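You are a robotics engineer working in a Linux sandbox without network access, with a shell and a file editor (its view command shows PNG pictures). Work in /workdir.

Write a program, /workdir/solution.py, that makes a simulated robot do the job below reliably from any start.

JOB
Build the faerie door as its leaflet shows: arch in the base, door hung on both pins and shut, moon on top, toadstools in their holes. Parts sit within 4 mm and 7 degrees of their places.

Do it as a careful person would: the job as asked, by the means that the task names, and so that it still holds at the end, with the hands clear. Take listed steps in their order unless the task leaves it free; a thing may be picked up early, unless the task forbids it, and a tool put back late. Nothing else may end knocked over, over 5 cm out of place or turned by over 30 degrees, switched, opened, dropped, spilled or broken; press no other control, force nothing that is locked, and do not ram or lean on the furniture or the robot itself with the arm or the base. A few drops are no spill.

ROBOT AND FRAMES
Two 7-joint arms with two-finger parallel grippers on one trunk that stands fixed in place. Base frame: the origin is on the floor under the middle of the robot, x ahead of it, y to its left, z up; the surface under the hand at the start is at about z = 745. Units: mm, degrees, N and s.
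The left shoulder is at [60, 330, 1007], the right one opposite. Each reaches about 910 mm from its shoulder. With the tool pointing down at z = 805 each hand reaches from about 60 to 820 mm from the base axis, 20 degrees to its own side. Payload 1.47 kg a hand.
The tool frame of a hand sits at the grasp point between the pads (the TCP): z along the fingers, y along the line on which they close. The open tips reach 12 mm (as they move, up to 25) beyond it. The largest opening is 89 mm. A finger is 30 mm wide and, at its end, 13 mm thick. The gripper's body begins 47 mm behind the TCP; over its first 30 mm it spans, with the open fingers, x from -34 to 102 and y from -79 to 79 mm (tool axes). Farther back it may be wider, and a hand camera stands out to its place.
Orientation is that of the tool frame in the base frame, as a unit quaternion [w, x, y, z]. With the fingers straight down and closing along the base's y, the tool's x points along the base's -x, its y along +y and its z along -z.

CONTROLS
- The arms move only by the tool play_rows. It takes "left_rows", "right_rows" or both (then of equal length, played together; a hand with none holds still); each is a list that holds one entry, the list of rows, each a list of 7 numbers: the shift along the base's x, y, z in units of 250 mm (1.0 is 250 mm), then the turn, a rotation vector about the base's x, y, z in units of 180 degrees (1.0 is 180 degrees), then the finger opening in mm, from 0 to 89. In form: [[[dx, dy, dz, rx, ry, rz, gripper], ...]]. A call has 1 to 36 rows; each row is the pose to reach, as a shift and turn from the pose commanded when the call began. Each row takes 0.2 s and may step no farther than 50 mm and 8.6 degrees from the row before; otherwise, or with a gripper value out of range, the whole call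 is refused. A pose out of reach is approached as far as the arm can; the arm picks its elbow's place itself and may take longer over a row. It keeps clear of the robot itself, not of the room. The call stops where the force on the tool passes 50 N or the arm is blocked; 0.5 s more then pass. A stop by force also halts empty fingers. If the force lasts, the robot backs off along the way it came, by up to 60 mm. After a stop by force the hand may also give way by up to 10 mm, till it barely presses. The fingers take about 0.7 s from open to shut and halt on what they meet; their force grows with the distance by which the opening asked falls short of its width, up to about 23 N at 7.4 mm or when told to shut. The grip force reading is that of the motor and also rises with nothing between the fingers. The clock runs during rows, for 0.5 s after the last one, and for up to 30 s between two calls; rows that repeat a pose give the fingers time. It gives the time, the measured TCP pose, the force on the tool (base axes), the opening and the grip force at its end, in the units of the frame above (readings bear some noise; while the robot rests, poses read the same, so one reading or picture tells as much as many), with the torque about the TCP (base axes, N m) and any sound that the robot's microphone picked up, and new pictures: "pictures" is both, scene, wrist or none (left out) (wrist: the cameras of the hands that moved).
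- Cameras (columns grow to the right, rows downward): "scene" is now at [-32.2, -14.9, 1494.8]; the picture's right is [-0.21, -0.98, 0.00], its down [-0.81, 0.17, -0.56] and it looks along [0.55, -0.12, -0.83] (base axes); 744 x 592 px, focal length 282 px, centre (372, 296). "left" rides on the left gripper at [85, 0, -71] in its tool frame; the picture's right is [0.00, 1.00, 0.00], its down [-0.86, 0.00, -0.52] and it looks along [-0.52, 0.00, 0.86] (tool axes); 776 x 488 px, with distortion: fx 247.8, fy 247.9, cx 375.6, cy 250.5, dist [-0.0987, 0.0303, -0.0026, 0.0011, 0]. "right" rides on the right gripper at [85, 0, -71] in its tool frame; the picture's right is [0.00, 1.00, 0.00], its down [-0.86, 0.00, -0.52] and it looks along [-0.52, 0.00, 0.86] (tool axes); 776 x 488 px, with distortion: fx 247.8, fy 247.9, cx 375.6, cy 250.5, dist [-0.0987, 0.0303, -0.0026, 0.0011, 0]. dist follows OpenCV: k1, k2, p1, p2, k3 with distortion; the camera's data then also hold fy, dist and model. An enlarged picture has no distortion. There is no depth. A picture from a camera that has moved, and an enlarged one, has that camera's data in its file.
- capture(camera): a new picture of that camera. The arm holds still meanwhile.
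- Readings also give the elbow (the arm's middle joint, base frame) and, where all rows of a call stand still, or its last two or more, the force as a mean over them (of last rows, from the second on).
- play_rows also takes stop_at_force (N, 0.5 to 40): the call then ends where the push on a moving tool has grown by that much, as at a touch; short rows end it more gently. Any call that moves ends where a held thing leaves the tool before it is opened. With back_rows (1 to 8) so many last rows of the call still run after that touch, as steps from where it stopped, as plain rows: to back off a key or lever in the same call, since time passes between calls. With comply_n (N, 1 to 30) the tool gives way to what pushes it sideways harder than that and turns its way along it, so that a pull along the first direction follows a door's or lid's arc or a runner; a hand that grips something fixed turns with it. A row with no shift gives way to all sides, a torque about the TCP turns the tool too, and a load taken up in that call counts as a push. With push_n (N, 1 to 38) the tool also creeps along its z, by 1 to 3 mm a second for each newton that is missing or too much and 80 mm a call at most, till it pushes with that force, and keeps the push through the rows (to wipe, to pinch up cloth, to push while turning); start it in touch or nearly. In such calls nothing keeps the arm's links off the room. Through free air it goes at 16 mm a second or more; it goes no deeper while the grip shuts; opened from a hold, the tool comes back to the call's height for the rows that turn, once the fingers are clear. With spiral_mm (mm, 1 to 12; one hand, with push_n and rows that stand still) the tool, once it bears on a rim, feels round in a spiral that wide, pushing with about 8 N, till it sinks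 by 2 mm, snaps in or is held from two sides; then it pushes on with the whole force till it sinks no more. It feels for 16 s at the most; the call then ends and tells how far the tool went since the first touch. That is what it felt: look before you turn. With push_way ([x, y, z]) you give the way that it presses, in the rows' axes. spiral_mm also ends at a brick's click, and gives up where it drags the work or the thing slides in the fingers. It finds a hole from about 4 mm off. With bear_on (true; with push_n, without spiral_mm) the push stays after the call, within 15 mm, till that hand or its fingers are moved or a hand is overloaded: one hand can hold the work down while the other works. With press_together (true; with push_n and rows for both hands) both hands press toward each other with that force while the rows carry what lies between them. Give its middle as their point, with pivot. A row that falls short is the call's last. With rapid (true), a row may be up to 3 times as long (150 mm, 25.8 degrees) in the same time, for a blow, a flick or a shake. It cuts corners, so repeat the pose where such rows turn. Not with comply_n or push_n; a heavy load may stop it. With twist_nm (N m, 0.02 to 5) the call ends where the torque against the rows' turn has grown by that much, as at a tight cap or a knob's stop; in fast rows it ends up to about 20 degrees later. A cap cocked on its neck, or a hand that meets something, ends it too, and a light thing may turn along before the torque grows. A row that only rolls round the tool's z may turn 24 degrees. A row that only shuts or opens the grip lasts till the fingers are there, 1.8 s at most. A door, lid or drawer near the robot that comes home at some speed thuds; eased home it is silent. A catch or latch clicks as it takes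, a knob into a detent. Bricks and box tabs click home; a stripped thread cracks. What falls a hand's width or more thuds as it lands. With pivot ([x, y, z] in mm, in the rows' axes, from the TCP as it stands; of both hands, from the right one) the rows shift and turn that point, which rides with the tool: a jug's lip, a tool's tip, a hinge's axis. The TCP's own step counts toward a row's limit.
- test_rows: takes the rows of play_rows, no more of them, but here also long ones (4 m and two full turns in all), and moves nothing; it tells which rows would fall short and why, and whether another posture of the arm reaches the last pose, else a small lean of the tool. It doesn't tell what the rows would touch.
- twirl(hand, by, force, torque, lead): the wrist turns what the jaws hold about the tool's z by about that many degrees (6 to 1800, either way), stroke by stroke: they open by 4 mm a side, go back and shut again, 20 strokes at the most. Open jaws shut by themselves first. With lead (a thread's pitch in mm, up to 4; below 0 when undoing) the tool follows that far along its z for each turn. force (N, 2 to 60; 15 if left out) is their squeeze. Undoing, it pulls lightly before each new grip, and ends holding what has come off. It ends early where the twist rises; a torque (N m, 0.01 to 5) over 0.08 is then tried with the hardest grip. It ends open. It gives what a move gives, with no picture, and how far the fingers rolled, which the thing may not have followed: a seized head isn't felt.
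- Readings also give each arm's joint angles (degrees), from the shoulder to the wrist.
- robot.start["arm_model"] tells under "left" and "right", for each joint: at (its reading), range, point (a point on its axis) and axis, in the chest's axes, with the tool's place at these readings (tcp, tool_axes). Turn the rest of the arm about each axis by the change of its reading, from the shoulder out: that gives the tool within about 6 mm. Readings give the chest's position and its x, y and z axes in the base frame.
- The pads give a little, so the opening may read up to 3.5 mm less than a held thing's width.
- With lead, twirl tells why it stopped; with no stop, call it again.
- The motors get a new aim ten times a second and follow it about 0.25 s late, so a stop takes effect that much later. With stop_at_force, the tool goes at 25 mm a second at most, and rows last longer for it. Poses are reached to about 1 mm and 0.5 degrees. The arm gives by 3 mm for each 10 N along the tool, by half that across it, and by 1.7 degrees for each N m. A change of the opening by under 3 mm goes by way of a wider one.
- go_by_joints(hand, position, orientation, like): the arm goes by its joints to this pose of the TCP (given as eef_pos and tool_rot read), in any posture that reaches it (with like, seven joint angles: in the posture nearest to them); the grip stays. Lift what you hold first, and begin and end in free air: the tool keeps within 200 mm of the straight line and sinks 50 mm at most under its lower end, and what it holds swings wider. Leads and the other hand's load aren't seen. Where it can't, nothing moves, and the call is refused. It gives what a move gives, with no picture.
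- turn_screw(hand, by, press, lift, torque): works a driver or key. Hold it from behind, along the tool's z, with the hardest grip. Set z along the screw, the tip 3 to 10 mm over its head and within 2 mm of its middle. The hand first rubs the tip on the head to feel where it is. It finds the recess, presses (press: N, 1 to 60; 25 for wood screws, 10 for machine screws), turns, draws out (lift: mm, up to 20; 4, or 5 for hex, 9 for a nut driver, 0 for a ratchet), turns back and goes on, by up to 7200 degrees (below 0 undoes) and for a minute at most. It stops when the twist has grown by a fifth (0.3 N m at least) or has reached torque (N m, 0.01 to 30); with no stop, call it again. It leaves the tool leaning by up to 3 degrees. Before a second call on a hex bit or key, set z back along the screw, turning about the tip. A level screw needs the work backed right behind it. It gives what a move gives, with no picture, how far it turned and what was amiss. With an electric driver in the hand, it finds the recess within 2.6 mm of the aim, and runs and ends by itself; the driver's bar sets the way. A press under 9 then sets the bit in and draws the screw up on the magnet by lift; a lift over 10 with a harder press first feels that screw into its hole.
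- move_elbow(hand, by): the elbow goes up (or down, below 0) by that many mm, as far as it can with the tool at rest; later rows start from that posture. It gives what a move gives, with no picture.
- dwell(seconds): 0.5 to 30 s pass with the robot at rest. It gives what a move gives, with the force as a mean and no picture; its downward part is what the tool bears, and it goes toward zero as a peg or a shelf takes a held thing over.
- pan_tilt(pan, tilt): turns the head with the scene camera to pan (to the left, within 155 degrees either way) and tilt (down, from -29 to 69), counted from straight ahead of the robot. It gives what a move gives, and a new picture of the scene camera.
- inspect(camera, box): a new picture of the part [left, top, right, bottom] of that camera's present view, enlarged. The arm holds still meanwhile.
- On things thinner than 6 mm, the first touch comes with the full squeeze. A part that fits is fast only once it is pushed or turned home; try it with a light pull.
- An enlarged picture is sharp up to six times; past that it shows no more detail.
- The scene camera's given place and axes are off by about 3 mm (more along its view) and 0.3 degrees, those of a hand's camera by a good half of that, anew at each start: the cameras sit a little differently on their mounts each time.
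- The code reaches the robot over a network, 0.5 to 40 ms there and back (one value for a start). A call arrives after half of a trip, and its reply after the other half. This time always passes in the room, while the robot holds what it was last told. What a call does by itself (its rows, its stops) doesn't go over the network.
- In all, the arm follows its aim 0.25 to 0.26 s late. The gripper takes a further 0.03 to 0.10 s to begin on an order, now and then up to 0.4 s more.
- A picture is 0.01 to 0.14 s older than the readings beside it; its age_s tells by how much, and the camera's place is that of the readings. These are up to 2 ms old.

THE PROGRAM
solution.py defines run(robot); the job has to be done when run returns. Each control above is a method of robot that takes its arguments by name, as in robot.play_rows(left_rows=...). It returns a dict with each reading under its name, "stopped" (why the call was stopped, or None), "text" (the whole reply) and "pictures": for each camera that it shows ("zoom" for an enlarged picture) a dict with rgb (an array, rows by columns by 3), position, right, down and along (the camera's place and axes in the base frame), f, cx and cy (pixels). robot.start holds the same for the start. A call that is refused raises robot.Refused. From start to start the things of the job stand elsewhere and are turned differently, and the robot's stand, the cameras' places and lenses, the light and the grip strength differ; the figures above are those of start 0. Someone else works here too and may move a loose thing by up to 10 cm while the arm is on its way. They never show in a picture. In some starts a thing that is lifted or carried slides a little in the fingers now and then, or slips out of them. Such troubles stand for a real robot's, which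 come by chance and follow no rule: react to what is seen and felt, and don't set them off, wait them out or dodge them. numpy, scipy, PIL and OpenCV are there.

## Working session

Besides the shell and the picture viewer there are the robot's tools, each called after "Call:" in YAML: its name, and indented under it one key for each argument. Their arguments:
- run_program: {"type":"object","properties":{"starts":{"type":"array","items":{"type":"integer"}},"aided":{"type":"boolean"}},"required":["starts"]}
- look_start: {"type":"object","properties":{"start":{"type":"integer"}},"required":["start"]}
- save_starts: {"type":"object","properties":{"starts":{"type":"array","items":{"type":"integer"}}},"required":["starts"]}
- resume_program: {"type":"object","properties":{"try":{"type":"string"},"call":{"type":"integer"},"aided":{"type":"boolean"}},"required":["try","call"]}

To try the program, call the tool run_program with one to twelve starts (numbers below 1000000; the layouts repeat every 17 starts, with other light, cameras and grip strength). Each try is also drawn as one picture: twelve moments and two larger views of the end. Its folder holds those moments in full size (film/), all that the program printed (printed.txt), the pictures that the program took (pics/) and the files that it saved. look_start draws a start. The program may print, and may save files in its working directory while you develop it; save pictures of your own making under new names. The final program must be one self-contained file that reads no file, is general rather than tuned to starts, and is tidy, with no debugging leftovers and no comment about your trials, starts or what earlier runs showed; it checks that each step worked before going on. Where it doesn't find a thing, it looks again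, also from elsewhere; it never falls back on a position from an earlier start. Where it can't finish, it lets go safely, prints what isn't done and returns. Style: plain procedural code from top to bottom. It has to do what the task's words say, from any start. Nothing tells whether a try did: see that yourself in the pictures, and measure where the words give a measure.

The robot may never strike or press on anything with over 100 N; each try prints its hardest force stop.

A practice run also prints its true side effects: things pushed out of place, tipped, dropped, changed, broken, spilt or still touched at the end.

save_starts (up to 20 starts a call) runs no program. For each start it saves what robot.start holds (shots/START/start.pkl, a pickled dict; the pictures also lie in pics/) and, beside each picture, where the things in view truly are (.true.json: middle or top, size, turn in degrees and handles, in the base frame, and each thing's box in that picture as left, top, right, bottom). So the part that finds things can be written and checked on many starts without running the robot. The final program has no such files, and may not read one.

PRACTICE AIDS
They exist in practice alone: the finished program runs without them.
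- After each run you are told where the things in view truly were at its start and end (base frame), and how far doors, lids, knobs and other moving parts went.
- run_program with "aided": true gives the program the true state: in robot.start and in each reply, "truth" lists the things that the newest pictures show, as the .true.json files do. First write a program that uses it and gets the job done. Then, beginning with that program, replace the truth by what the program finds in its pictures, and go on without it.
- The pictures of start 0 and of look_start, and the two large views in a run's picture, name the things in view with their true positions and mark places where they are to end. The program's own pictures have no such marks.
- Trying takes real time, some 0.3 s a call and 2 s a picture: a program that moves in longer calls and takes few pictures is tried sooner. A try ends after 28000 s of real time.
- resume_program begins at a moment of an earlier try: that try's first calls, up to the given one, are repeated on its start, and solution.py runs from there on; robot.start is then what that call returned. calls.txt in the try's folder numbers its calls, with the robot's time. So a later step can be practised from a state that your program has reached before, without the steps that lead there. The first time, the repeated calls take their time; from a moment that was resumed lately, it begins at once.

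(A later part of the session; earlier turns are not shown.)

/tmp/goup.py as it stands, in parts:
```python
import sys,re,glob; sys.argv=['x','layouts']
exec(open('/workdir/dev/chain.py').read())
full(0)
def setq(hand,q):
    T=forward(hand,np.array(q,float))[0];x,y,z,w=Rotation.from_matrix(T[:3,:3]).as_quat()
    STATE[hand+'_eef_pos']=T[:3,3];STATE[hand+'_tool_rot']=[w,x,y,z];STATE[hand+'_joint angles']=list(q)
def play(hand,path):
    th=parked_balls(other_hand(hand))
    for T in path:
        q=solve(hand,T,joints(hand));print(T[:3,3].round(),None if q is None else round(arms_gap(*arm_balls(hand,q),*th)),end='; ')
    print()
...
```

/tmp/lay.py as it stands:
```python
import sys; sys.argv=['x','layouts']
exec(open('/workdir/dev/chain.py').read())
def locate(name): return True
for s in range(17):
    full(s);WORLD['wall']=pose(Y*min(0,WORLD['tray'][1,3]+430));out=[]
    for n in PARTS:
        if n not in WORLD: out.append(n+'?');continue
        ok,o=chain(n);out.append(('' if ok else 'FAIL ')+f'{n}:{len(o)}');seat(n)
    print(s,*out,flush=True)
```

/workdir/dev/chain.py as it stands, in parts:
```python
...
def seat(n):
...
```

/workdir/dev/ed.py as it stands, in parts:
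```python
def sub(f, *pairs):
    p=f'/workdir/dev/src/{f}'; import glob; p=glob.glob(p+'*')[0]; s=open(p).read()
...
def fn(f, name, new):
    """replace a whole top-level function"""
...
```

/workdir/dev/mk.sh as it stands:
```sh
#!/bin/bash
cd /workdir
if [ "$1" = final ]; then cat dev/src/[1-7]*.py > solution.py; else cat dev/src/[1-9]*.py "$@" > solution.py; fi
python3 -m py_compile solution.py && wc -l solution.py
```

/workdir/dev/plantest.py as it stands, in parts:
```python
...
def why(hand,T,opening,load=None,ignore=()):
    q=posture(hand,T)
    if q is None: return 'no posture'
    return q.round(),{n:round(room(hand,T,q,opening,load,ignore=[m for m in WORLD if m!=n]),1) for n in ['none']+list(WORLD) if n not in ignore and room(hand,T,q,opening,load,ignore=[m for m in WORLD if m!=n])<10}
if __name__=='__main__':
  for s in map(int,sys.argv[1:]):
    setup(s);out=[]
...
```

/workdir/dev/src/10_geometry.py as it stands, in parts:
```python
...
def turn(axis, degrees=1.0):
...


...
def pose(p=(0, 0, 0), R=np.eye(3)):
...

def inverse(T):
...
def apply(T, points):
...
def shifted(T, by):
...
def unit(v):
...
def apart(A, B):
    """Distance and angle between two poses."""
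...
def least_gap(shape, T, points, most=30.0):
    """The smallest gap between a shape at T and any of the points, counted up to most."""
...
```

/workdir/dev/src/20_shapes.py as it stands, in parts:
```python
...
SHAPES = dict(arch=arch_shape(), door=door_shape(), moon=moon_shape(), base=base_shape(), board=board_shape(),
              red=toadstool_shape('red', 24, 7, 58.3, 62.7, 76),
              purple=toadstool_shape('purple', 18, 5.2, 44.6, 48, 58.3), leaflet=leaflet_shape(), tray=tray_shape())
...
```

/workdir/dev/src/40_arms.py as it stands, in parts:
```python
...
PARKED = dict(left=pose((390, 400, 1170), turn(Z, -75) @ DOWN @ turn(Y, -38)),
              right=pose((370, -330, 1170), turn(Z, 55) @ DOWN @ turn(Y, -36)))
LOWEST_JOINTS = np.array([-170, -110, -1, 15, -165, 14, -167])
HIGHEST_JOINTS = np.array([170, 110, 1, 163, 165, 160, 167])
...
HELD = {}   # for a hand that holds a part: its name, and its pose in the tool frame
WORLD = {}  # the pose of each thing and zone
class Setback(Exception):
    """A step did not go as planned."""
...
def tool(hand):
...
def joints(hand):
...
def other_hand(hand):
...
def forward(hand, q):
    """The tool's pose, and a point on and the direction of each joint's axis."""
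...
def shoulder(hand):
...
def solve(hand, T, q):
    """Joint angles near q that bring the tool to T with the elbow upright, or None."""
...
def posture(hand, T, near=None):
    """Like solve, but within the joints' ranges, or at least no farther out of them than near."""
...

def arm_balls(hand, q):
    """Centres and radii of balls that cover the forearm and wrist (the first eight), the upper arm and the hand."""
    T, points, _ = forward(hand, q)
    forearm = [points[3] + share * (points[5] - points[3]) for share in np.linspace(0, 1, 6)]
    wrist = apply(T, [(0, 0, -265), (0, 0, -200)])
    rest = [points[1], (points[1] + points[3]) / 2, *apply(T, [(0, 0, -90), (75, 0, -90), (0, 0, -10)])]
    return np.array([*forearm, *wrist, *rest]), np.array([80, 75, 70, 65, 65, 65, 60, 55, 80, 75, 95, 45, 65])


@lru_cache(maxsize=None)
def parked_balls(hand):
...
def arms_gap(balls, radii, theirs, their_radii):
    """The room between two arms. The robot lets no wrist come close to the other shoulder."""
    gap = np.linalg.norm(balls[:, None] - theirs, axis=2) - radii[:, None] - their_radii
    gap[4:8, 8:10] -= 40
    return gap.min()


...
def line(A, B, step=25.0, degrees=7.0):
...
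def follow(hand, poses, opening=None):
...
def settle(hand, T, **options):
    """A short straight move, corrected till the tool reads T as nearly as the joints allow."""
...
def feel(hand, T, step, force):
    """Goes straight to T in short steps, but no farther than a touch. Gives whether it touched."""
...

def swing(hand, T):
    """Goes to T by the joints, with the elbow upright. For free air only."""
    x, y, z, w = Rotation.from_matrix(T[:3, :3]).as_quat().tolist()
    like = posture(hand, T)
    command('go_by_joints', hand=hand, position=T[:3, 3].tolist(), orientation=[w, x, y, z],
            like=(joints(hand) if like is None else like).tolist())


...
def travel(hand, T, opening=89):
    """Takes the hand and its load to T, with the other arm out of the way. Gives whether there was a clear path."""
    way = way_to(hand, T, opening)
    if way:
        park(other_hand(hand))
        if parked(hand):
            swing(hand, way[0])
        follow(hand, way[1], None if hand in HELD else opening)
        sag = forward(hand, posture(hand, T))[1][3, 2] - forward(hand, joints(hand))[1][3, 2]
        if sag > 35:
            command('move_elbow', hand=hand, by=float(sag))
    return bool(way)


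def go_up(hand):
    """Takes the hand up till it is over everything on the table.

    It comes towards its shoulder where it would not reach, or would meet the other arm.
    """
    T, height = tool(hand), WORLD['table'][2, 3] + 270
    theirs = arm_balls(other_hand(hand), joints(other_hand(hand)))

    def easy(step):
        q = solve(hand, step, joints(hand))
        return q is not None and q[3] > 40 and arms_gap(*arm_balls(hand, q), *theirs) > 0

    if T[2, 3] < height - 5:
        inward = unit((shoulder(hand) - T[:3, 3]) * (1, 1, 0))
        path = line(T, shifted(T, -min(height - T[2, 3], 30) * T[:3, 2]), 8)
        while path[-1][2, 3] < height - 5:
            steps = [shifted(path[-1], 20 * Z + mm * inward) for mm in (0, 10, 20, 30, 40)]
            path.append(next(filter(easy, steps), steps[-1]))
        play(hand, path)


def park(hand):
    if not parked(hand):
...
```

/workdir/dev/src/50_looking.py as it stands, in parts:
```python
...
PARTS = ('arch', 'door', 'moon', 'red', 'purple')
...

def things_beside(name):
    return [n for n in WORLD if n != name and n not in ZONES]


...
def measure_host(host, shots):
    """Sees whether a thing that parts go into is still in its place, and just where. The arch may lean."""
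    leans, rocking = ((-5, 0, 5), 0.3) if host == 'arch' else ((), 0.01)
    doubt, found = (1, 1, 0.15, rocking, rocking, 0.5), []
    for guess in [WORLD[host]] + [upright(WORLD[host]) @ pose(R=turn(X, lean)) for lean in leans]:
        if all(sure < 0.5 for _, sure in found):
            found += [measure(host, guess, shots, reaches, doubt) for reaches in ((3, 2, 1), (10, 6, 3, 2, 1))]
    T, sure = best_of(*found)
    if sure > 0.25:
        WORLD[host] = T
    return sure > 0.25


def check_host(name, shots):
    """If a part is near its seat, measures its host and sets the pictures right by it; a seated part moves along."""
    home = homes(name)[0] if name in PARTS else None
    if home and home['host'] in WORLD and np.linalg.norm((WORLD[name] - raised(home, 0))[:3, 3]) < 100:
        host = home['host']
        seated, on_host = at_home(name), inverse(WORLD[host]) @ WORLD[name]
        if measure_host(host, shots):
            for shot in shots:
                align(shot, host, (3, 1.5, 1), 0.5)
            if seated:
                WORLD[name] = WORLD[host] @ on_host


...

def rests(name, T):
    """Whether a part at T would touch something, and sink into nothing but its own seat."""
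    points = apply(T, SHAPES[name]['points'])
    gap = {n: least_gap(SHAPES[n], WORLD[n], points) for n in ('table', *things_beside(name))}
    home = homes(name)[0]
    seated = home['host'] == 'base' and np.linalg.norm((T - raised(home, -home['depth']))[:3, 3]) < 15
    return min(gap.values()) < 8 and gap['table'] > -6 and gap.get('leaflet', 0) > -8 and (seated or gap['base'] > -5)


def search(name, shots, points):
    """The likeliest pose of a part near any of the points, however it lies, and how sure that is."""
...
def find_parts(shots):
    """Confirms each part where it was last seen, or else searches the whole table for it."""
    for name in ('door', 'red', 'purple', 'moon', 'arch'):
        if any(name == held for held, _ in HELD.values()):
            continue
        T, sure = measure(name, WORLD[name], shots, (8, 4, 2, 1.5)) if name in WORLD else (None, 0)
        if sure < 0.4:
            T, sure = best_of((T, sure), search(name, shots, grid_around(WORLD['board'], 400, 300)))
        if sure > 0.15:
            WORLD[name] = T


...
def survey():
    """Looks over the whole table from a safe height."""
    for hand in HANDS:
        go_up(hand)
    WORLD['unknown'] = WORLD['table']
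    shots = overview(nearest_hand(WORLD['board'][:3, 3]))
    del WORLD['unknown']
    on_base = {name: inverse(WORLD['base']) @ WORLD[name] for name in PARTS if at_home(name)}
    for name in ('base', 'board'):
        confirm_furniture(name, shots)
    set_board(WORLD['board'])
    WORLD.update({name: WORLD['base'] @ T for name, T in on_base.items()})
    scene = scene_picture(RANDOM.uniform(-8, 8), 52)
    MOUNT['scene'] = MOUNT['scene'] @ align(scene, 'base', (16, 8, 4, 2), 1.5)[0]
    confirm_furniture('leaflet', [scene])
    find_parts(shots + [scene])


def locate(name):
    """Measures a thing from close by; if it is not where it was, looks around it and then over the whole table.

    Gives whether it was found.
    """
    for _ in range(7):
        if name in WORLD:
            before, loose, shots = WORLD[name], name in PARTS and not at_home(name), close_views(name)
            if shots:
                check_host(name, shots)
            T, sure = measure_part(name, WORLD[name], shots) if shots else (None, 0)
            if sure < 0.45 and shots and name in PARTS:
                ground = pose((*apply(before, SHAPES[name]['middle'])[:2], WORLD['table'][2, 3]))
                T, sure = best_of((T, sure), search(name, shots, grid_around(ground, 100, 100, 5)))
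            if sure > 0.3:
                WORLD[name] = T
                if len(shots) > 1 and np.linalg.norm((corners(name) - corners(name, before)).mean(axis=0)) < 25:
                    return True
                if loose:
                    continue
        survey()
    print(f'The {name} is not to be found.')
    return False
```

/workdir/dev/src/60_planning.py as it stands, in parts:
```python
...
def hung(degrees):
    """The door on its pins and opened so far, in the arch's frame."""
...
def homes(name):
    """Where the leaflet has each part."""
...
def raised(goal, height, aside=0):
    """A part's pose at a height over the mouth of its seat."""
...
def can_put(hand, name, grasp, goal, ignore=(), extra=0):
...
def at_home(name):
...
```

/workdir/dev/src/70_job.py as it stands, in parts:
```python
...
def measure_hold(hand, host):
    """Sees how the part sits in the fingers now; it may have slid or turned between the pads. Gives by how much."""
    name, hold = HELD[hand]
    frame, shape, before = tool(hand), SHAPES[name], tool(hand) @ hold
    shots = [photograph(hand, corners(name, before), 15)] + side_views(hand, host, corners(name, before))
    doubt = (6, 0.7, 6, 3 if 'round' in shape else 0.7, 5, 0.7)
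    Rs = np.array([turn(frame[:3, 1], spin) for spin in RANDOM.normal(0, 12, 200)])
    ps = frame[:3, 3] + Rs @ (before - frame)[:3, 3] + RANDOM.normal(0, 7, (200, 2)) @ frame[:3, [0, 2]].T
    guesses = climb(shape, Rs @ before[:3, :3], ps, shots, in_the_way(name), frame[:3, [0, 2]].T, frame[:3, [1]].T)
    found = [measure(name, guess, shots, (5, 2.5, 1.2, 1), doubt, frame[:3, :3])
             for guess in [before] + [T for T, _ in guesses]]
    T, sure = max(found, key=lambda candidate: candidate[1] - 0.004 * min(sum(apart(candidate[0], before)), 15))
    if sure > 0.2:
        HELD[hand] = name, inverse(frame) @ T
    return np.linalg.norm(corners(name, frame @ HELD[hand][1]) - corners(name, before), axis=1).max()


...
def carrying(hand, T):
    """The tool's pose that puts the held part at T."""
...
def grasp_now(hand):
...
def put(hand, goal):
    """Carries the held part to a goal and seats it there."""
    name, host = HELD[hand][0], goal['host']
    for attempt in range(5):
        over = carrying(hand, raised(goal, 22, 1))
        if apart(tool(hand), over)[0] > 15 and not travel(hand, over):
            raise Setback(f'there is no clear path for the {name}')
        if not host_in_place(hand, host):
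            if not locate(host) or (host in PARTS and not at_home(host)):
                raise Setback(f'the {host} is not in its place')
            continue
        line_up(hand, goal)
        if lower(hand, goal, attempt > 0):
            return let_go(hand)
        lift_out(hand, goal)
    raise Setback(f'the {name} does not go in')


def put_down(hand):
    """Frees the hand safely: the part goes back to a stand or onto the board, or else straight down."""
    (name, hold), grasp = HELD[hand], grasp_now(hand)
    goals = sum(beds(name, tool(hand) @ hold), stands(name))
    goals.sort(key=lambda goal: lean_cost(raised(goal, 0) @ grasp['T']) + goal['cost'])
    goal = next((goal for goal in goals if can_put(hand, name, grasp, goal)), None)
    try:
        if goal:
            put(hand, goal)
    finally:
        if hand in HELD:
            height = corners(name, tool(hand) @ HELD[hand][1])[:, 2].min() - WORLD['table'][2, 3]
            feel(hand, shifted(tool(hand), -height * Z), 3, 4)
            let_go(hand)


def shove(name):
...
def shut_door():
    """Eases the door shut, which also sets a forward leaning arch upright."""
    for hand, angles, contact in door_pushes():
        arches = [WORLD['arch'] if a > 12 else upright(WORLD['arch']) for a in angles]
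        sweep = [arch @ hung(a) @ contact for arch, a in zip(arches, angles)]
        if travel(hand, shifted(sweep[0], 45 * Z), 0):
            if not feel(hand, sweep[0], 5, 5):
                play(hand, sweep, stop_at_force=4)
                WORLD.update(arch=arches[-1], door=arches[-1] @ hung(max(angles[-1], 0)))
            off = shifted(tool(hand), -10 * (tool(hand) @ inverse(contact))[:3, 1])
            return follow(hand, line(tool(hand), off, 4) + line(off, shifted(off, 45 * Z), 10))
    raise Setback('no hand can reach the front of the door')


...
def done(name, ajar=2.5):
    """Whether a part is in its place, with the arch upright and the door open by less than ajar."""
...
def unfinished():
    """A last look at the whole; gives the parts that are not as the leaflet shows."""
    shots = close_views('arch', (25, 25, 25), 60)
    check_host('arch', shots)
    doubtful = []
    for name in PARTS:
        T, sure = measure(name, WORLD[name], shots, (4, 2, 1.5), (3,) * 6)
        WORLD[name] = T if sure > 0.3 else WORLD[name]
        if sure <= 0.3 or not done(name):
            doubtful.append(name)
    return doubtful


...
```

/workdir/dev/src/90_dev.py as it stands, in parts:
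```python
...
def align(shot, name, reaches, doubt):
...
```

```bash
cd /workdir; rm -rf dev/src_bak_030; cp -r dev/src dev/src_bak_030; cat > /tmp/e.py <<'EOF'
exec(open('/workdir/dev/ed.py').read())
# --- arms
fn('40','arm_balls','''
def arm_balls(hand, q):
    """Centres and radii of balls that cover the forearm and wrist (eight), the foot and upper arm (three), the hand."""
    T, points, _ = forward(hand, q)
    forearm = [points[3] + share * (points[5] - points[3]) for share in np.linspace(0, 1, 6)]
    upper = [points[1] - 130 * Z, points[1], (points[1] + points[3]) / 2]
    wrist, gripper = apply(T, [(0, 0, -265), (0, 0, -200)]), apply(T, [(0, 0, -90), (75, 0, -90), (0, 0, -10)])
    radii = np.array([80, 75, 70, 65, 65, 65, 60, 55, 65, 80, 75, 95, 45, 65])
    return np.array([*forearm, *wrist, *upper, *gripper]), radii
''')
sub('40','gap[4:8, 8:10] -= 40','gap[4:8, 8:11] -= 40','[-170, -110, -1, 15,','[-170, -110, -1, 21,')
fn('40','go_up','''
def go_up(hand):
    """Takes the hand up till it is over everything on the table.

    Where it would not reach, or would meet the other arm, it also comes towards its shoulder or away from the other.
    """
    T, height = tool(hand), WORLD['table'][2, 3] + 270
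    theirs = arm_balls(other_hand(hand), joints(other_hand(hand)))

    def easy(step):
        q = solve(hand, step, joints(hand))
        return q is not None and q[3] > 40 and arms_gap(*arm_balls(hand, q), *theirs) > 0

    if T[2, 3] < height - 5:
        away = unit((apply(T, (0, 0, -265)) - shoulder(other_hand(hand))) * (1, 1, 0))
        inward = unit((shoulder(hand) - T[:3, 3]) * (1, 1, 0))
        path = line(T, shifted(T, -min(height - T[2, 3], 30) * T[:3, 2]), 8)
        while path[-1][2, 3] < height - 5:
            steps = [shifted(path[-1], 20 * Z + mm * way) for mm in (0, 10, 20, 30, 40) for way in (away, inward)]
            path.append(next(filter(easy, steps), steps[-1]))
        play(hand, path)
''')
sub('40','''def swing(hand, T):''','''def carry(hand, poses):
    """Follows a path by touch, as a load may slide in the fingers and meet something; then it backs off a little."""
    path = [tool(hand)] + poses
    if play(hand, poses, stop_at_force=3):
        passed = path[:max(1, np.argmin([sum(apart(tool(hand), T)) for T in path]))]
        back = next((T for T in passed[::-1] if sum(apart(tool(hand), T)) > 15), path[0])
        follow(hand, line(tool(hand), back, 6, 3))
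    else:
        follow(hand, poses[-1:])


def swing(hand, T):''',
'''        follow(hand, way[1], None if hand in HELD else opening)
        sag = forward(hand, posture(hand, T))[1][3, 2] - forward(hand, joints(hand))[1][3, 2]
        if sag > 35:''','''        if hand in HELD:
            carry(hand, way[1])
        else:
            follow(hand, way[1], opening)
        sag = forward(hand, posture(hand, T))[1][3, 2] - forward(hand, joints(hand))[1][3, 2]
        if sag > 35 and apart(tool(hand), T)[0] < 10:''')
# --- handling
fn('70','line_up','''
def check_hold(hand, goal, host):
    """Like measure_hold, but gives up where the part has slid so far that the hand could not bring it to its goal."""
    name, slid, felt = HELD[hand][0], measure_hold(hand, host), ('arch',) * (goal['host'] == 'arch')
    if slid > 8 and not can_put(hand, name, grasp_now(hand), goal, ignore=('clutter', *felt), extra=-2):
        raise Setback(f'the {name} has slid too far in the fingers')
    return slid


def bring(hand, goal):
    """Carries the held part to over its goal, with a look at it before setting off and after each touch on the way."""
    for _ in range(5):
        if apart(tool(hand), carrying(hand, raised(goal, 22, 1)))[0] < 15:
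            return
        check_hold(hand, goal, 'board')
        if not travel(hand, carrying(hand, raised(goal, 22, 1))):
            break
    raise Setback(f'there is no clear path for the {HELD[hand][0]}')


def line_up(hand, goal):
    """Brings the part just over its seat, looking again after each large correction."""
    for _ in range(3):
        if check_hold(hand, goal, goal['host']) < 3:
            break
        settle(hand, carrying(hand, raised(goal, 14, 1)), stop_at_force=5)
    if goal['aside'].any():
        feel(hand, carrying(hand, raised(goal, 11, 1)), 4, 5)
        feel(hand, carrying(hand, raised(goal, 11)), 4, 5)
        measure_hold(hand, goal['host'])
    settle(hand, carrying(hand, raised(goal, 4)), stop_at_force=5)
''')
sub('70','''        over = carrying(hand, raised(goal, 22, 1))
        if apart(tool(hand), over)[0] > 15 and not travel(hand, over):
            raise Setback(f'there is no clear path for the {name}')
''','''        bring(hand, goal)
''',
'''                WORLD.update(arch=arches[-1], door=arches[-1] @ hung(max(angles[-1], 0)))''',
'''                note('arch', arches[-1])
                WORLD['door'] = arches[-1] @ hung(max(angles[-1], 0))''',
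'''        WORLD[name] = T if sure > 0.3 else WORLD[name]
        if sure <= 0.3 or not done(name):''','''        if sure > 0.3:
            note(name, T)
        if sure <= 0.3 or not done(name):''')
# --- looking
sub('50','''def things_beside(name):''','''def note(name, T):
    """Keeps a thing's newly measured pose. The parts seated on it have moved along."""
    for part in PARTS:
        if homes(part)[0]['host'] == name and at_home(part):
            note(part, T @ inverse(WORLD[name]) @ WORLD[part])
    WORLD[name] = T


def things_beside(name):''',
'''    if sure > 0.25:
        WORLD[host] = T''','''    if sure > 0.25:
        note(host, T)''',
'''    if sure > 0.2:
        WORLD[name] = T''','''    if sure > 0.2:
        note(name, T)''',
'''        if sure > 0.15:
            WORLD[name] = T''','''        if sure > 0.15:
            note(name, T)''',
'''    on_base = {name: inverse(WORLD['base']) @ WORLD[name] for name in PARTS if at_home(name)}
''','',
'''    WORLD.update({name: WORLD['base'] @ T for name, T in on_base.items()})
''','',
'''            if sure > 0.3:
                WORLD[name] = T''','''            if sure > 0.3:
                note(name, T)''')
fn('50','check_host','''
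def check_host(name, shots):
    """If a part is near its seat, measures its host and sets the pictures right by it."""
    home = homes(name)[0] if name in PARTS else None
    if home and home['host'] in WORLD and np.linalg.norm((WORLD[name] - raised(home, 0))[:3, 3]) < 100:
        if measure_host(home['host'], shots):
            for shot in shots:
                align(shot, home['host'], (3, 1.5, 1), 0.5)
''')
fn('50','rests','''
def rests(name, T):
    """Whether a part at T would touch something, and sink into nothing that is surely there but its own seat."""
    points, home = apply(T, SHAPES[name]['points']), homes(name)[0]
    gap = {n: least_gap(SHAPES[n], WORLD[n], points) for n in ('table', *things_beside(name))}
    allowed = dict(table=6, leaflet=8, base=5, **{n: 5 for n in PARTS[:PARTS.index(name)] if at_home(n)})
    if home['host'] in WORLD and np.linalg.norm((T - raised(home, -home['depth']))[:3, 3]) < 15:
        allowed[home['host']] = 30
    return min(gap.values()) < 8 and all(gap.get(n, 0) > -depth for n, depth in allowed.items())
''')
EOF
python3 /tmp/e.py; grep -n "WORLD\[.*\] *=\|WORLD.update" dev/src/[4-7]*.py; awk 'length>120{print FILENAME": "FNR}' dev/src/[1-7]*.py
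cat >> /tmp/goup.py <<'EOF'
setq('left',posture('left',PARKED['left']));setq('right',[80,74,-10,50,-41,113,136]);go_up('right')
for n in PARTS: seat(n)
for n in PARTS: print(n, rests(n,WORLD[n]), {m:round(least_gap(SHAPES[m],WORLD[m],apply(WORLD[n],SHAPES[n]['points'])),1) for m in ('base','arch','door')})
for a in (-4,0,30,70,120): WORLD['door']=WORLD['arch']@hung(a);print(a,rests('door',WORLD['door']),least_gap(SHAPES['arch'],WORLD['arch'],apply(WORLD['door'],SHAPES['door']['points'])))
EOF
python3 /tmp/goup.py; time python3 /tmp/lay.py
```

```text
dev/src/50_looking.py:82:    WORLD[name] = T
dev/src/50_looking.py:253:    WORLD.update(board=T, table=T, clutter=pose(T[:3, 3]))
dev/src/50_looking.py:272:                WORLD[name], best[name] = T, sure
dev/src/50_looking.py:288:            WORLD['base'] = T
dev/src/50_looking.py:346:    WORLD['tray'] = best_of(*found)[0]
dev/src/50_looking.py:347:    WORLD['wall'] = pose(Y * min(0, WORLD['tray'][1, 3] + 430))  # the wall is no nearer than the tray's far side
dev/src/50_looking.py:354:    WORLD['unknown'] = WORLD['table']
dev/src/60_planning.py:210:    WORLD[name] = lying
dev/src/60_planning.py:230:                WORLD[name] = T
dev/src/70_job.py:21:    WORLD[name] = T
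dev/src/70_job.py:148:    WORLD[name] = tool(hand) @ hold
dev/src/70_job.py:192:                WORLD[name] = shifted(WORLD[name], (tool(hand) - behind)[:3, 3] - 5 * unit(shift))
dev/src/70_job.py:227:                WORLD['door'] = arches[-1] @ hung(max(angles[-1], 0))
dev/src/70_job.py:306:    WORLD.update(table=pose((480, -40, 745)), wall=pose(), bounds=pose())
dev/src/70_job.py:310:    WORLD['unknown'] = WORLD['table']
dev/src/70_job.py:312:    WORLD.update({name: raised(stands(name)[0], -12) for name in ('arch', 'door')})
dev/src/70_job.py:313:    WORLD['tray'] = pose(WORLD['board'][:3, 3] - 450 * Y, turn(Z, -90))  # as near as it can stand, till it is measured
[352. 185. 813.] -11; [346. 185. 817.] -14; [339. 185. 821.] -18; [333. 185. 825.] -21; [347. 158. 845.] 5; [347. 158. 865.] 4; [347. 158. 885.] 5; [347. 158. 905.] 8; [347. 158. 925.] 14; [347. 158. 945.] 15; [347. 158. 965.] 8; [347. 158. 985.] 4; [ 347.  158. 1005.] 2; [ 347.  158. 1025.] 3; 
[ 328. -308.  848.] 26; [ 328. -305.  855.] 24; [ 328. -303.  862.] 23; [ 328. -300.  869.] 22; [ 328. -300.  889.] 15; [ 328. -300.  909.] 11; [ 328. -300.  929.] 9; [ 337. -296.  949.] 1; [ 325. -268.  969.] 4; [ 318. -250.  989.] 5; [ 314. -241. 1009.] 1; [ 310. -232. 1029.] 0; 
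[ 230. -284.  854.] 4; [ 230. -284.  862.] 6; [ 230. -284.  869.] 6; [ 230. -285.  877.] 4; [ 230. -285.  897.] 1; [ 225. -265.  917.] 0; [ 225. -265.  937.] 1; [ 222. -256.  957.] 6; [ 222. -256.  977.] 5; [ 222. -256.  997.] 6; [ 222. -256. 1017.] 10; 
[ 375. -251.  822.] -2; [ 371. -251.  828.] -5; [ 367. -252.  834.] -7; [ 362. -252.  840.] -10; [ 371. -247.  860.] 6; [ 371. -247.  880.] 14; [ 371. -247.  900.] 24; [ 371. -247.  920.] 35; [ 371. -247.  940.] 33; [ 371. -247.  960.] 16; [ 366. -239.  980.] 6; [ 357. -221. 1000.] 7; [ 352. -212. 1020.] 3; 
[367. 113. 799.] -6; [363. 119. 801.] -12; [360. 125. 803.] -19; [356. 131. 805.] -27; [333.  99. 825.] -36; [310.  66. 845.] -42; [286.  34. 865.] -36; [263.   1. 885.] -38; [240. -31. 905.] -27; [217. -64. 925.] -5; [211. -72. 945.] 2; [211. -72. 965.] 3; [211. -72. 985.] 7; [ 211.  -72. 1005.] 13; [ 211.  -72. 1025.] 5; 
arch True {'base': np.float64(-7.5), 'arch': np.float64(-1.0), 'door': np.float64(-3.5)}
door True {'base': np.float64(3.7), 'arch': np.float64(-1.3), 'door': np.float64(-1.0)}
moon True {'base': 30.0, 'arch': np.float64(0.0), 'door': np.float64(21.8)}
red True {'base': np.float64(-7.4), 'arch': np.float64(26.5), 'door': np.float64(22.0)}
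purple True {'base': np.float64(-7.4), 'arch': np.float64(21.7), 'door': np.float64(25.6)}
-4 True -2.553853157958045
0 True -1.323404440963884
30 True -1.2956031540942643
70 True -1.2932662975857596
120 True -1.2956031540943442
0 arch:1 door:1 moon:1 red:1 purple:1
1 arch:1 door:1 moon:1 red:1 purple:1
2 arch:1 door:1 moon:1 red:1 purple:1
3 arch:1 door:1 moon:1 red:1 purple:1
4 arch:1 door:1 moon:1 red:1 purple:1
5 arch:1 door:1 moon:1 red:1 purple:1
6 arch:1 door:1 moon:3 red:1 purple:1
7 arch:1 door:1 moon:1 red:1 purple:1
8 arch:1 door:1 moon:1 red:1 purple:1
9 arch:1 door:1 moon:1 red:1 purple:1
10 arch:1 door:1 moon:1 red:1 purple:1
11 arch:1 door:1 moon:1 red:1 purple:1
12 arch:1 door:1 moon:1 red:1 purple:1
13 arch:1 door:1 moon:1 red:1 purple:1
14 arch:1 door:1 moon:1 red:1 purple:1
15 arch:1 door:1 moon:1 red:1 purple:1
16 arch:1 door:1 moon:1 red:1 purple:1
real	1m22.584s
user	1m28.766s
sys	0m0.260s
```

```bash
cd /workdir; cat > /tmp/e.py <<'EOF'
exec(open('/workdir/dev/ed.py').read())
fn('40','go_up','''
def go_up(hand):
    """Takes the hand up till it is over everything on the table.

    It goes aside, best towards its shoulder, only where it would not reach or would meet the other arm.
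    """
    T, height = tool(hand), WORLD['table'][2, 3] + 270
    theirs = arm_balls(other_hand(hand), joints(other_hand(hand)))
    inward = unit((shoulder(hand) - T[:3, 3]) * (1, 1, 0))
    asides = [0 * X] + [mm * turn(Z, bearing) @ inward for mm in (10, 20, 40) for bearing in (0, 45, -45, 90, -90)]

    def strain(step):
        q = solve(hand, step, joints(hand))
        return 200 - step[:3, 3] @ inward / 10 if q is None else max(0, 40 - q[3], -arms_gap(*arm_balls(hand, q), *theirs))

    if T[2, 3] < height - 5:
        path = line(T, shifted(T, -min(height - T[2, 3], 30) * T[:3, 2]), 8)
        while path[-1][2, 3] < height - 5:
            path.append(min((shifted(path[-1], 20 * Z + aside) for aside in asides), key=strain))
        play(hand, path)
''')
sub('40','''        return 200 - step[:3, 3] @ inward / 10 if q is None else max(0, 40 - q[3], -arms_gap(*arm_balls(hand, q), *theirs))
''','''        if q is None:
            return np.linalg.norm(step[:3, 3] - shoulder(hand))
        return max(0, 40 - q[3], -arms_gap(*arm_balls(hand, q), *theirs))
''')
EOF
python3 /tmp/e.py; cat >> /tmp/goup.py <<'EOF'
setq('right',posture('right',PARKED['right']));t=time.time();setq('left',[44,59,0,22,0,100,37]);go_up('left');setq('left',[44,70,0,30,0,80,37]);go_up('left');print(time.time()-t)
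EOF
python3 /tmp/goup.py | grep -v True; dev/mk.sh
```

```text
[352. 185. 813.] -11; [346. 185. 817.] -14; [339. 185. 821.] -18; [333. 185. 825.] -21; [313. 150. 845.] 4; [313. 150. 865.] 3; [313. 150. 885.] 4; [313. 150. 905.] 8; [313. 150. 925.] 13; [313. 150. 945.] 9; [313. 150. 965.] 3; [308. 142. 985.] 5; [ 308.  142. 1005.] 4; [ 308.  142. 1025.] 4; 
[ 328. -308.  848.] 26; [ 328. -305.  855.] 24; [ 328. -303.  862.] 23; [ 328. -300.  869.] 22; [ 328. -300.  889.] 15; [ 328. -300.  909.] 11; [ 328. -300.  929.] 9; [ 324. -291.  949.] 9; [ 316. -272.  969.] 5; [ 308. -254.  989.] 5; [ 305. -245. 1009.] 1; [ 301. -235. 1029.] 1; 
[ 230. -284.  854.] 4; [ 230. -284.  862.] 6; [ 230. -284.  869.] 6; [ 230. -285.  877.] 4; [ 230. -285.  897.] 1; [ 225. -265.  917.] 0; [ 225. -265.  937.] 1; [ 222. -256.  957.] 6; [ 222. -256.  977.] 5; [ 222. -256.  997.] 6; [ 222. -256. 1017.] 10; 
[ 375. -251.  822.] -2; [ 371. -251.  828.] -5; [ 367. -252.  834.] -7; [ 362. -252.  840.] -10; [ 365. -242.  860.] 3; [ 365. -242.  880.] 12; [ 365. -242.  900.] 22; [ 365. -242.  920.] 33; [ 365. -242.  940.] 37; [ 365. -242.  960.] 21; [ 365. -242.  980.] 5; [ 355. -224. 1000.] 5; [ 350. -216. 1020.] 1; 
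[367. 113. 799.] -6; [363. 119. 801.] -12; [360. 125. 803.] -19; [356. 131. 805.] -27; [388. 108. 825.] 6; [390.  98. 845.] 5; [390.  98. 865.] 1; [392.  89. 885.] 4; [392.  89. 905.] 3; [392.  89. 925.] 5; [392.  89. 945.] 7; [392.  89. 965.] 12; [392.  89. 985.] 17; [ 392.   89. 1005.] 20; [ 392.   89. 1025.] 15; 
[ 546. -140. 1001.] None; [ 546. -140. 1008.] None; [ 546. -140. 1014.] None; 
[ 578. -170.  835.] 154; [ 578. -170.  843.] 152; [ 578. -170.  850.] None; [ 578. -170.  858.] None; [ 563. -156.  878.] 143; [ 563. -156.  898.] 141; [ 556. -149.  918.] 140; [ 556. -149.  938.] 142; [ 549. -142.  958.] 136; [ 549. -142.  978.] 127; [ 542. -135.  998.] 121; [ 535. -128. 1018.] 115; 
0.1692190170288086
2058 solution.py
```

```bash
cd /workdir && ls && ls dev dev/src && wc -l dev/src/*.py solution.py && cat dev/mk.sh && awk 'length>120' dev/src/[1-7]*.py | head
```

```text
__pycache__
dev
pics
runs
shots
solution.py
start0
dev:
boardtest.py
bundle.py
chain.py
dumpimg.py
e1.py
e2.py
e3.py
ed.py
exp1.py
exp_drop.py
exp_resume.py
exp_stuck.py
exp_toss.py
exp_wedge.py
forces.py
judge.py
lg.sh
lib0.py
mc.py
mk.sh
mont.py
off.py
plantest.py
rect.py
seattest.py
shuttest.py
src
src_bak_015
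src_bak_017
src_bak_019
src_bak_027
src_bak_030
stat.py
tpl.py
truth.py
unused.py

dev/src:
10_geometry.py
20_shapes.py
30_vision.py
40_arms.py
50_looking.py
60_planning.py
70_job.py
90_dev.py
   166 dev/src/10_geometry.py
   122 dev/src/20_shapes.py
   262 dev/src/30_vision.py
   314 dev/src/40_arms.py
   388 dev/src/50_looking.py
   343 dev/src/60_planning.py
   358 dev/src/70_job.py
   105 dev/src/90_dev.py
  2058 solution.py
  4116 total
#!/bin/bash
cd /workdir
if [ "$1" = final ]; then cat dev/src/[1-7]*.py > solution.py; else cat dev/src/[1-9]*.py "$@" > solution.py; fi
python3 -m py_compile solution.py && wc -l solution.py
```

```bash
cd /workdir && cat dev/src/70_job.py
```

```text
# ---------------------------------------------------------------- handling parts

# The arch would rock along with a spiral, so its pins are felt for by taps at these offsets.
PROBES = [1.8 * turn(Z, bearing) @ X for bearing in (0, 180, 60, 240, 120, 300)]


def set_grip(hand, opening):
    play(hand, [tool(hand)] * 6, opening)


def take(hand, name, grasp):
    """Checks from just over the part that it is still there, then grips and lifts it."""
    clear = clear_of(name, grasp['T'])
    if not travel(hand, WORLD[name] @ clear, opened(grasp['width'])):
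        raise Setback(f'there is no clear path to the {name}')
    T, sure = measure(name, WORLD[name], [photograph(hand, corners(name))], (4, 2, 1), (2, 2, 0.1, 0.1, 0.1, 1))
    if sure < 0.25 or np.linalg.norm(corners(name, T) - corners(name), axis=1).max() > 4:
        raise Setback(f'the {name} is not where it was')
    WORLD[name] = T
    settle(hand, T @ clear @ pose((0, 0, 10)))
    if feel(hand, T @ grasp['T'], 4, 4):
        play(hand, [tool(hand) @ pose((0, 0, -1))])
    elif apart(tool(hand), T @ grasp['T'])[0] > 0.8:
        settle(hand, T @ grasp['T'], stop_at_force=4)
    if apart(tool(hand), T @ grasp['T'])[0] < 4:
        set_grip(hand, 0)
    if abs(STATE[hand + '_grip_width'] - grasp['width'] + 1) > 4:
        set_grip(hand, opened(grasp['width']))
        follow(hand, line(tool(hand), T @ clear, 8))
        raise Setback(f'the fingers did not close on the {name}')
    offset = (inverse(tool(hand)) @ WORLD.pop(name) @ grasp['T'])[:3, 3]
    HELD[hand] = name, shifted(inverse(grasp['T']), offset * (1, 0, 1))
    up = shifted(tool(hand), 25 * Z)
    follow(hand, line(tool(hand), up, 4) + line(up, shifted(tool(hand), (freed(name, T) - T)[:3, 3]), 6))


def side_views(hand, host, points):
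    """Pictures from the head and the idle hand, each set right by the host in it."""
    around = np.vstack([points, corners(host).clip(points.min(axis=0) - 110, points.max(axis=0) + 110)])
    shots = [photograph(camera, around, 10) for camera in ('scene', other_hand(hand))]
    return [shot for shot in shots if align(shot, host, (5, 2.5, 1.5), 0.5)[1] > 0.25]


def measure_hold(hand, host):
    """Sees how the part sits in the fingers now; it may have slid or turned between the pads. Gives by how much."""
    name, hold = HELD[hand]
    frame, shape, before = tool(hand), SHAPES[name], tool(hand) @ hold
    shots = [photograph(hand, corners(name, before), 15)] + side_views(hand, host, corners(name, before))
    doubt = (6, 0.7, 6, 3 if 'round' in shape else 0.7, 5, 0.7)
    Rs = np.array([turn(frame[:3, 1], spin) for spin in RANDOM.normal(0, 12, 200)])
    ps = frame[:3, 3] + Rs @ (before - frame)[:3, 3] + RANDOM.normal(0, 7, (200, 2)) @ frame[:3, [0, 2]].T
    guesses = climb(shape, Rs @ before[:3, :3], ps, shots, in_the_way(name), frame[:3, [0, 2]].T, frame[:3, [1]].T)
    found = [measure(name, guess, shots, (5, 2.5, 1.2, 1), doubt, frame[:3, :3])
             for guess in [before] + [T for T, _ in guesses]]
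    T, sure = max(found, key=lambda candidate: candidate[1] - 0.004 * min(sum(apart(candidate[0], before)), 15))
    if sure > 0.2:
        HELD[hand] = name, inverse(frame) @ T
    return np.linalg.norm(corners(name, frame @ HELD[hand][1]) - corners(name, before), axis=1).max()


def host_in_place(hand, host):
    """A look from the carrying hand at what its part goes into. Gives whether that is still there."""
    if host != 'board':
        return measure_host(host, [photograph(hand, corners(host), 8)])
    around = apply(tool(hand) @ HELD[hand][1], list(product((-130, 130), (-130, 130), (0,))))
    measure_host(host, [photograph(hand, around, 8)])
    return True


def carrying(hand, T):
    """The tool's pose that puts the held part at T."""
    return T @ inverse(HELD[hand][1])


def grasp_now(hand):
    return dict(T=inverse(HELD[hand][1]), width=STATE[hand + '_grip_width'])


def check_hold(hand, goal, host):
    """Like measure_hold, but gives up where the part has slid so far that the hand could not bring it to its goal."""
    name, slid, felt = HELD[hand][0], measure_hold(hand, host), ('arch',) * (goal['host'] == 'arch')
    if slid > 8 and not can_put(hand, name, grasp_now(hand), goal, ignore=('clutter', *felt), extra=-2):
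        raise Setback(f'the {name} has slid too far in the fingers')
    return slid


def bring(hand, goal):
    """Carries the held part to over its goal, with a look at it before setting off and after each touch on the way."""
    for _ in range(5):
        if apart(tool(hand), carrying(hand, raised(goal, 22, 1)))[0] < 15:
            return
        check_hold(hand, goal, 'board')
        if not travel(hand, carrying(hand, raised(goal, 22, 1))):
            break
    raise Setback(f'there is no clear path for the {HELD[hand][0]}')


def line_up(hand, goal):
    """Brings the part just over its seat, looking again after each large correction."""
    for _ in range(3):
        if check_hold(hand, goal, goal['host']) < 3:
            break
        settle(hand, carrying(hand, raised(goal, 14, 1)), stop_at_force=5)
    if goal['aside'].any():
        feel(hand, carrying(hand, raised(goal, 11, 1)), 4, 5)
        feel(hand, carrying(hand, raised(goal, 11)), 4, 5)
        measure_hold(hand, goal['host'])
    settle(hand, carrying(hand, raised(goal, 4)), stop_at_force=5)


def lower(hand, goal, grope):
    """Lowers the part by touch; with grope, it feels round for the seat from the rim. Gives whether it went in."""
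    name, host, depth = HELD[hand][0], goal['host'], goal['depth']
    seat = carrying(hand, raised(goal, -depth))
    below = shifted(seat, -2.5 * Z)

    def height():
        return tool(hand)[2, 3] - seat[2, 3]

    feel(hand, below, 1.5, 3)
    if not depth:
        return True
    rough, grope = height() > 1.5, grope and abs(height() - depth) < 3
    if grope and host != 'arch':
        play(hand, [tool(hand)] * 2, push_n=5, spiral_mm=3, push_way=[0, 0, -1])
    for aside in PROBES if grope and host == 'arch' else ():
        if height() > depth - 3:
            up, over = shifted(tool(hand), 4 * Z), shifted(seat, aside + (height() + 4) * Z)
            play(hand, [up, up, over, over] + line(over, shifted(below, aside), 1.5), stop_at_force=3)
    if 1.5 < height() <= depth - 3:
        feel(hand, shifted(tool(hand), -(height() + 2.5) * Z), 1, 8)
    if rough:
        host_in_place(hand, host)
    measure_hold(hand, host)
    T = tool(hand) @ HELD[hand][1]
    return on_pins(T) if goal['aside'].any() else sits(name, T, goal)


def lift_out(hand, goal):
    up = shifted(tool(hand), Z * max(carrying(hand, raised(goal, 10))[2, 3] - tool(hand)[2, 3], 3))
    follow(hand, line(tool(hand), up, 3) + line(up, carrying(hand, raised(goal, 14, 1)), 4, 2))


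def let_go(hand):
    name, hold = HELD.pop(hand)
    WORLD[name] = tool(hand) @ hold
    set_grip(hand, opened(STATE[hand + '_grip_width']))
    follow(hand, line(tool(hand), WORLD[name] @ clear_of(name, inverse(hold)), 8))


def put(hand, goal):
    """Carries the held part to a goal and seats it there."""
    name, host = HELD[hand][0], goal['host']
    for attempt in range(5):
        bring(hand, goal)
        if not host_in_place(hand, host):
            if not locate(host) or (host in PARTS and not at_home(host)):
                raise Setback(f'the {host} is not in its place')
            continue
        line_up(hand, goal)
        if lower(hand, goal, attempt > 0):
            return let_go(hand)
        lift_out(hand, goal)
    raise Setback(f'the {name} does not go in')


def put_down(hand):
    """Frees the hand safely: the part goes back to a stand or onto the board, or else straight down."""
    (name, hold), grasp = HELD[hand], grasp_now(hand)
    goals = sum(beds(name, tool(hand) @ hold), stands(name))
    goals.sort(key=lambda goal: lean_cost(raised(goal, 0) @ grasp['T']) + goal['cost'])
    goal = next((goal for goal in goals if can_put(hand, name, grasp, goal)), None)
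    try:
        if goal:
            put(hand, goal)
    finally:
        if hand in HELD:
            height = corners(name, tool(hand) @ HELD[hand][1])[:, 2].min() - WORLD['table'][2, 3]
            feel(hand, shifted(tool(hand), -height * Z), 3, 4)
            let_go(hand)


def shove(name):
    """Slides a part that cannot be gripped where it lies to a more open place."""
    for hand, behind, shift in () if standing(name) else shoves(name):
        if travel(hand, behind @ pose((0, 0, -60)), 0):
            settle(hand, behind @ pose((0, 0, -50)))
            if not feel(hand, behind, 4, 4):
                feel(hand, shifted(behind, shift + 5 * unit(shift)), 4, 5)
                WORLD[name] = shifted(WORLD[name], (tool(hand) - behind)[:3, 3] - 5 * unit(shift))
            off = shifted(tool(hand), -3 * unit(shift))
            return follow(hand, [off] + line(off, off @ pose((0, 0, -60)), 10))
    raise Setback(f'there is no way to move the {name}')


def door_pushes():
    """Ways to push the door with the closed fingers, all the way or else half of it.

    Gives the hand, the door's angles on the way, and the tool's pose on the door.
    """
    start, fingers = max(door_angle(), 0), hand_shape(0)['corners']
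    whole = np.r_[np.arange(start + 12, 12, -4), np.arange(12, -3.1, -1.5)]
    hands = sorted(HANDS, key=lambda hand: hand != nearest_hand(WORLD['door'][:3, 3]))
    for angles, spins in product((whole, whole[whole > start / 2]), ((90, -90), (0, 180))):
        for away, along, spin in product((10, 25, 0, 40), (0, 20, -20, 35, -35), spins):
            R = turn(X, away) @ turn(Y, along) @ turn(Z, spin) @ DOWN
            tips = fingers[fingers[:, 2] > 10] @ R.T
            contact = pose((5 - tips[:, 0].mean(), -2.9 - tips[:, 1].max(), 88 - tips[:, 2].min()), R)
            path = [WORLD['arch'] @ hung(a) @ contact for a in angles]
            coming, going = ([shifted(T, height * Z) for height in (45, 22, 0)] for T in (path[0], path[-1]))
            for hand in hands:
                if can_pass(hand, coming, 0) and can_pass(hand, path[::2] + going[::-1], 0, ignore=('door',)):
                    yield hand, angles, contact


def shut_door():
    """Eases the door shut, which also sets a forward leaning arch upright."""
    for hand, angles, contact in door_pushes():
        arches = [WORLD['arch'] if a > 12 else upright(WORLD['arch']) for a in angles]
        sweep = [arch @ hung(a) @ contact for arch, a in zip(arches, angles)]
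        if travel(hand, shifted(sweep[0], 45 * Z), 0):
            if not feel(hand, sweep[0], 5, 5):
                play(hand, sweep, stop_at_force=4)
                note('arch', arches[-1])
                WORLD['door'] = arches[-1] @ hung(max(angles[-1], 0))
            off = shifted(tool(hand), -10 * (tool(hand) @ inverse(contact))[:3, 1])
            return follow(hand, line(tool(hand), off, 4) + line(off, shifted(off, 45 * Z), 10))
    raise Setback('no hand can reach the front of the door')


# ---------------------------------------------------------------- the job

def done(name, ajar=2.5):
    """Whether a part is in its place, with the arch upright and the door open by less than ajar."""
    if not at_home(name):
        return False
    straight = name not in ('arch', 'door') or angle(WORLD['arch'][:3, 2], Z) < 1.5
    return straight and (name != 'door' or -4 < door_angle() < ajar)


def next_move(name, tried):
    """Home if that can be done; else to where the part is easier to take, or a neighbour out of its way.

    Gives the part to move, and the hand, grasp and goal for it; or None.
    """
    both_ends = np.vstack([corners(name), corners(name, raised(homes(name)[0], 0))])
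    if least_gap(SHAPES['tray'], WORLD['tray'], both_ends, 100) < 70:
        find_tray()
    plan = first_plan(name, ways_home(name) + ways_to_stand(name), tried)
    if plan:
        return name, *plan
    moved = [mover for mover, _, _ in tried]
    for mover in sorted([name] * (not standing(name)) + neighbours(name), key=moved.count):
        if mover != name and not locate(mover):
            continue
        plan = first_plan(mover, ways_to_stand(mover) * (mover != name) + ways_to_lie(mover), tried)
        if plan:
            return mover, *plan
    plan = plan_move(name, homes(name), tried, ignore=('clutter',))
    return plan and (name, *plan)


def recover():
    for hand in HANDS:
        try:
            if hand in HELD:
                put_down(hand)
            go_up(hand)
            if tool(hand)[2, 3] < WORLD['table'][2, 3] + 200:
                park(hand)
        except Setback as setback:
            print(setback)


def fit_part(name):
    """Does one step of the leaflet, and looks at the result. Gives whether it is done."""
    host, tried, pushes = homes(name)[0]['host'], [], 0
    for _ in range(14):
        try:
            if (host in PARTS and not at_home(host) and not fit_part(host)) or not locate(name):
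                break
            if done(name, 1.3 if pushes < 2 else 2.5):
                return True
            if name in ('arch', 'door') and at_home('door'):
                pushes += 1
                shut_door()
                continue
            move = next_move(name, tried)
            if move is None:
                shove(name)
                continue
            mover, hand, grasp, goal = move
            tried.append((mover, hand, grasp['kind']))
            take(hand, mover, grasp)
            put(hand, goal)
        except Setback as setback:
            print(f'{name}: {setback}')
            recover()
    return False


def prepare():
    """Parks the arms, finds everything and calibrates the cameras."""
    WORLD.update(table=pose((480, -40, 745)), wall=pose(), bounds=pose())
    for hand in sorted(HANDS, key=lambda hand: apart(tool(hand), PARKED[hand])[0]):
        park(hand)
    find_furniture()
    WORLD['unknown'] = WORLD['table']
    calibrate()
    WORLD.update({name: raised(stands(name)[0], -12) for name in ('arch', 'door')})
    WORLD['tray'] = pose(WORLD['board'][:3, 3] - 450 * Y, turn(Z, -90))  # as near as it can stand, till it is measured
    survey()


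def unfinished():
    """A last look at the whole; gives the parts that are not as the leaflet shows."""
    shots = close_views('arch', (25, 25, 25), 60)
    check_host('arch', shots)
    doubtful = []
    for name in PARTS:
        T, sure = measure(name, WORLD[name], shots, (4, 2, 1.5), (3,) * 6)
        if sure > 0.3:
            note(name, T)
        if sure <= 0.3 or not done(name):
            doubtful.append(name)
    return doubtful


def touch_up():
    """Sets right what has shifted meanwhile, till a look at the whole shows nothing amiss. Gives what is not done."""
    for _ in range(3):
        doubtful = unfinished()
        left = [name for name in doubtful if not fit_part(name)]
        if left or not doubtful:
            break
    return left


def run(robot):
    STATE.update(robot.start, robot=robot)
    GRIP.update(left=89.0, right=89.0)
    MOUNT.update({hand: inverse(tool(hand)) @ camera_pose(robot.start['pictures'][hand]) for hand in HANDS})
    MOUNT['scene'] = pose()
    left = list(PARTS)
    try:
        prepare()
        while left and fit_part(left[0]):
            left.pop(0)
        if not left:
            left = touch_up()
        for hand in HANDS:
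            park(hand)
    except Setback as setback:
        print(setback)
        recover()
    print('Not done: ' + ', '.join(left) if left else 'The faerie door is built.')
```

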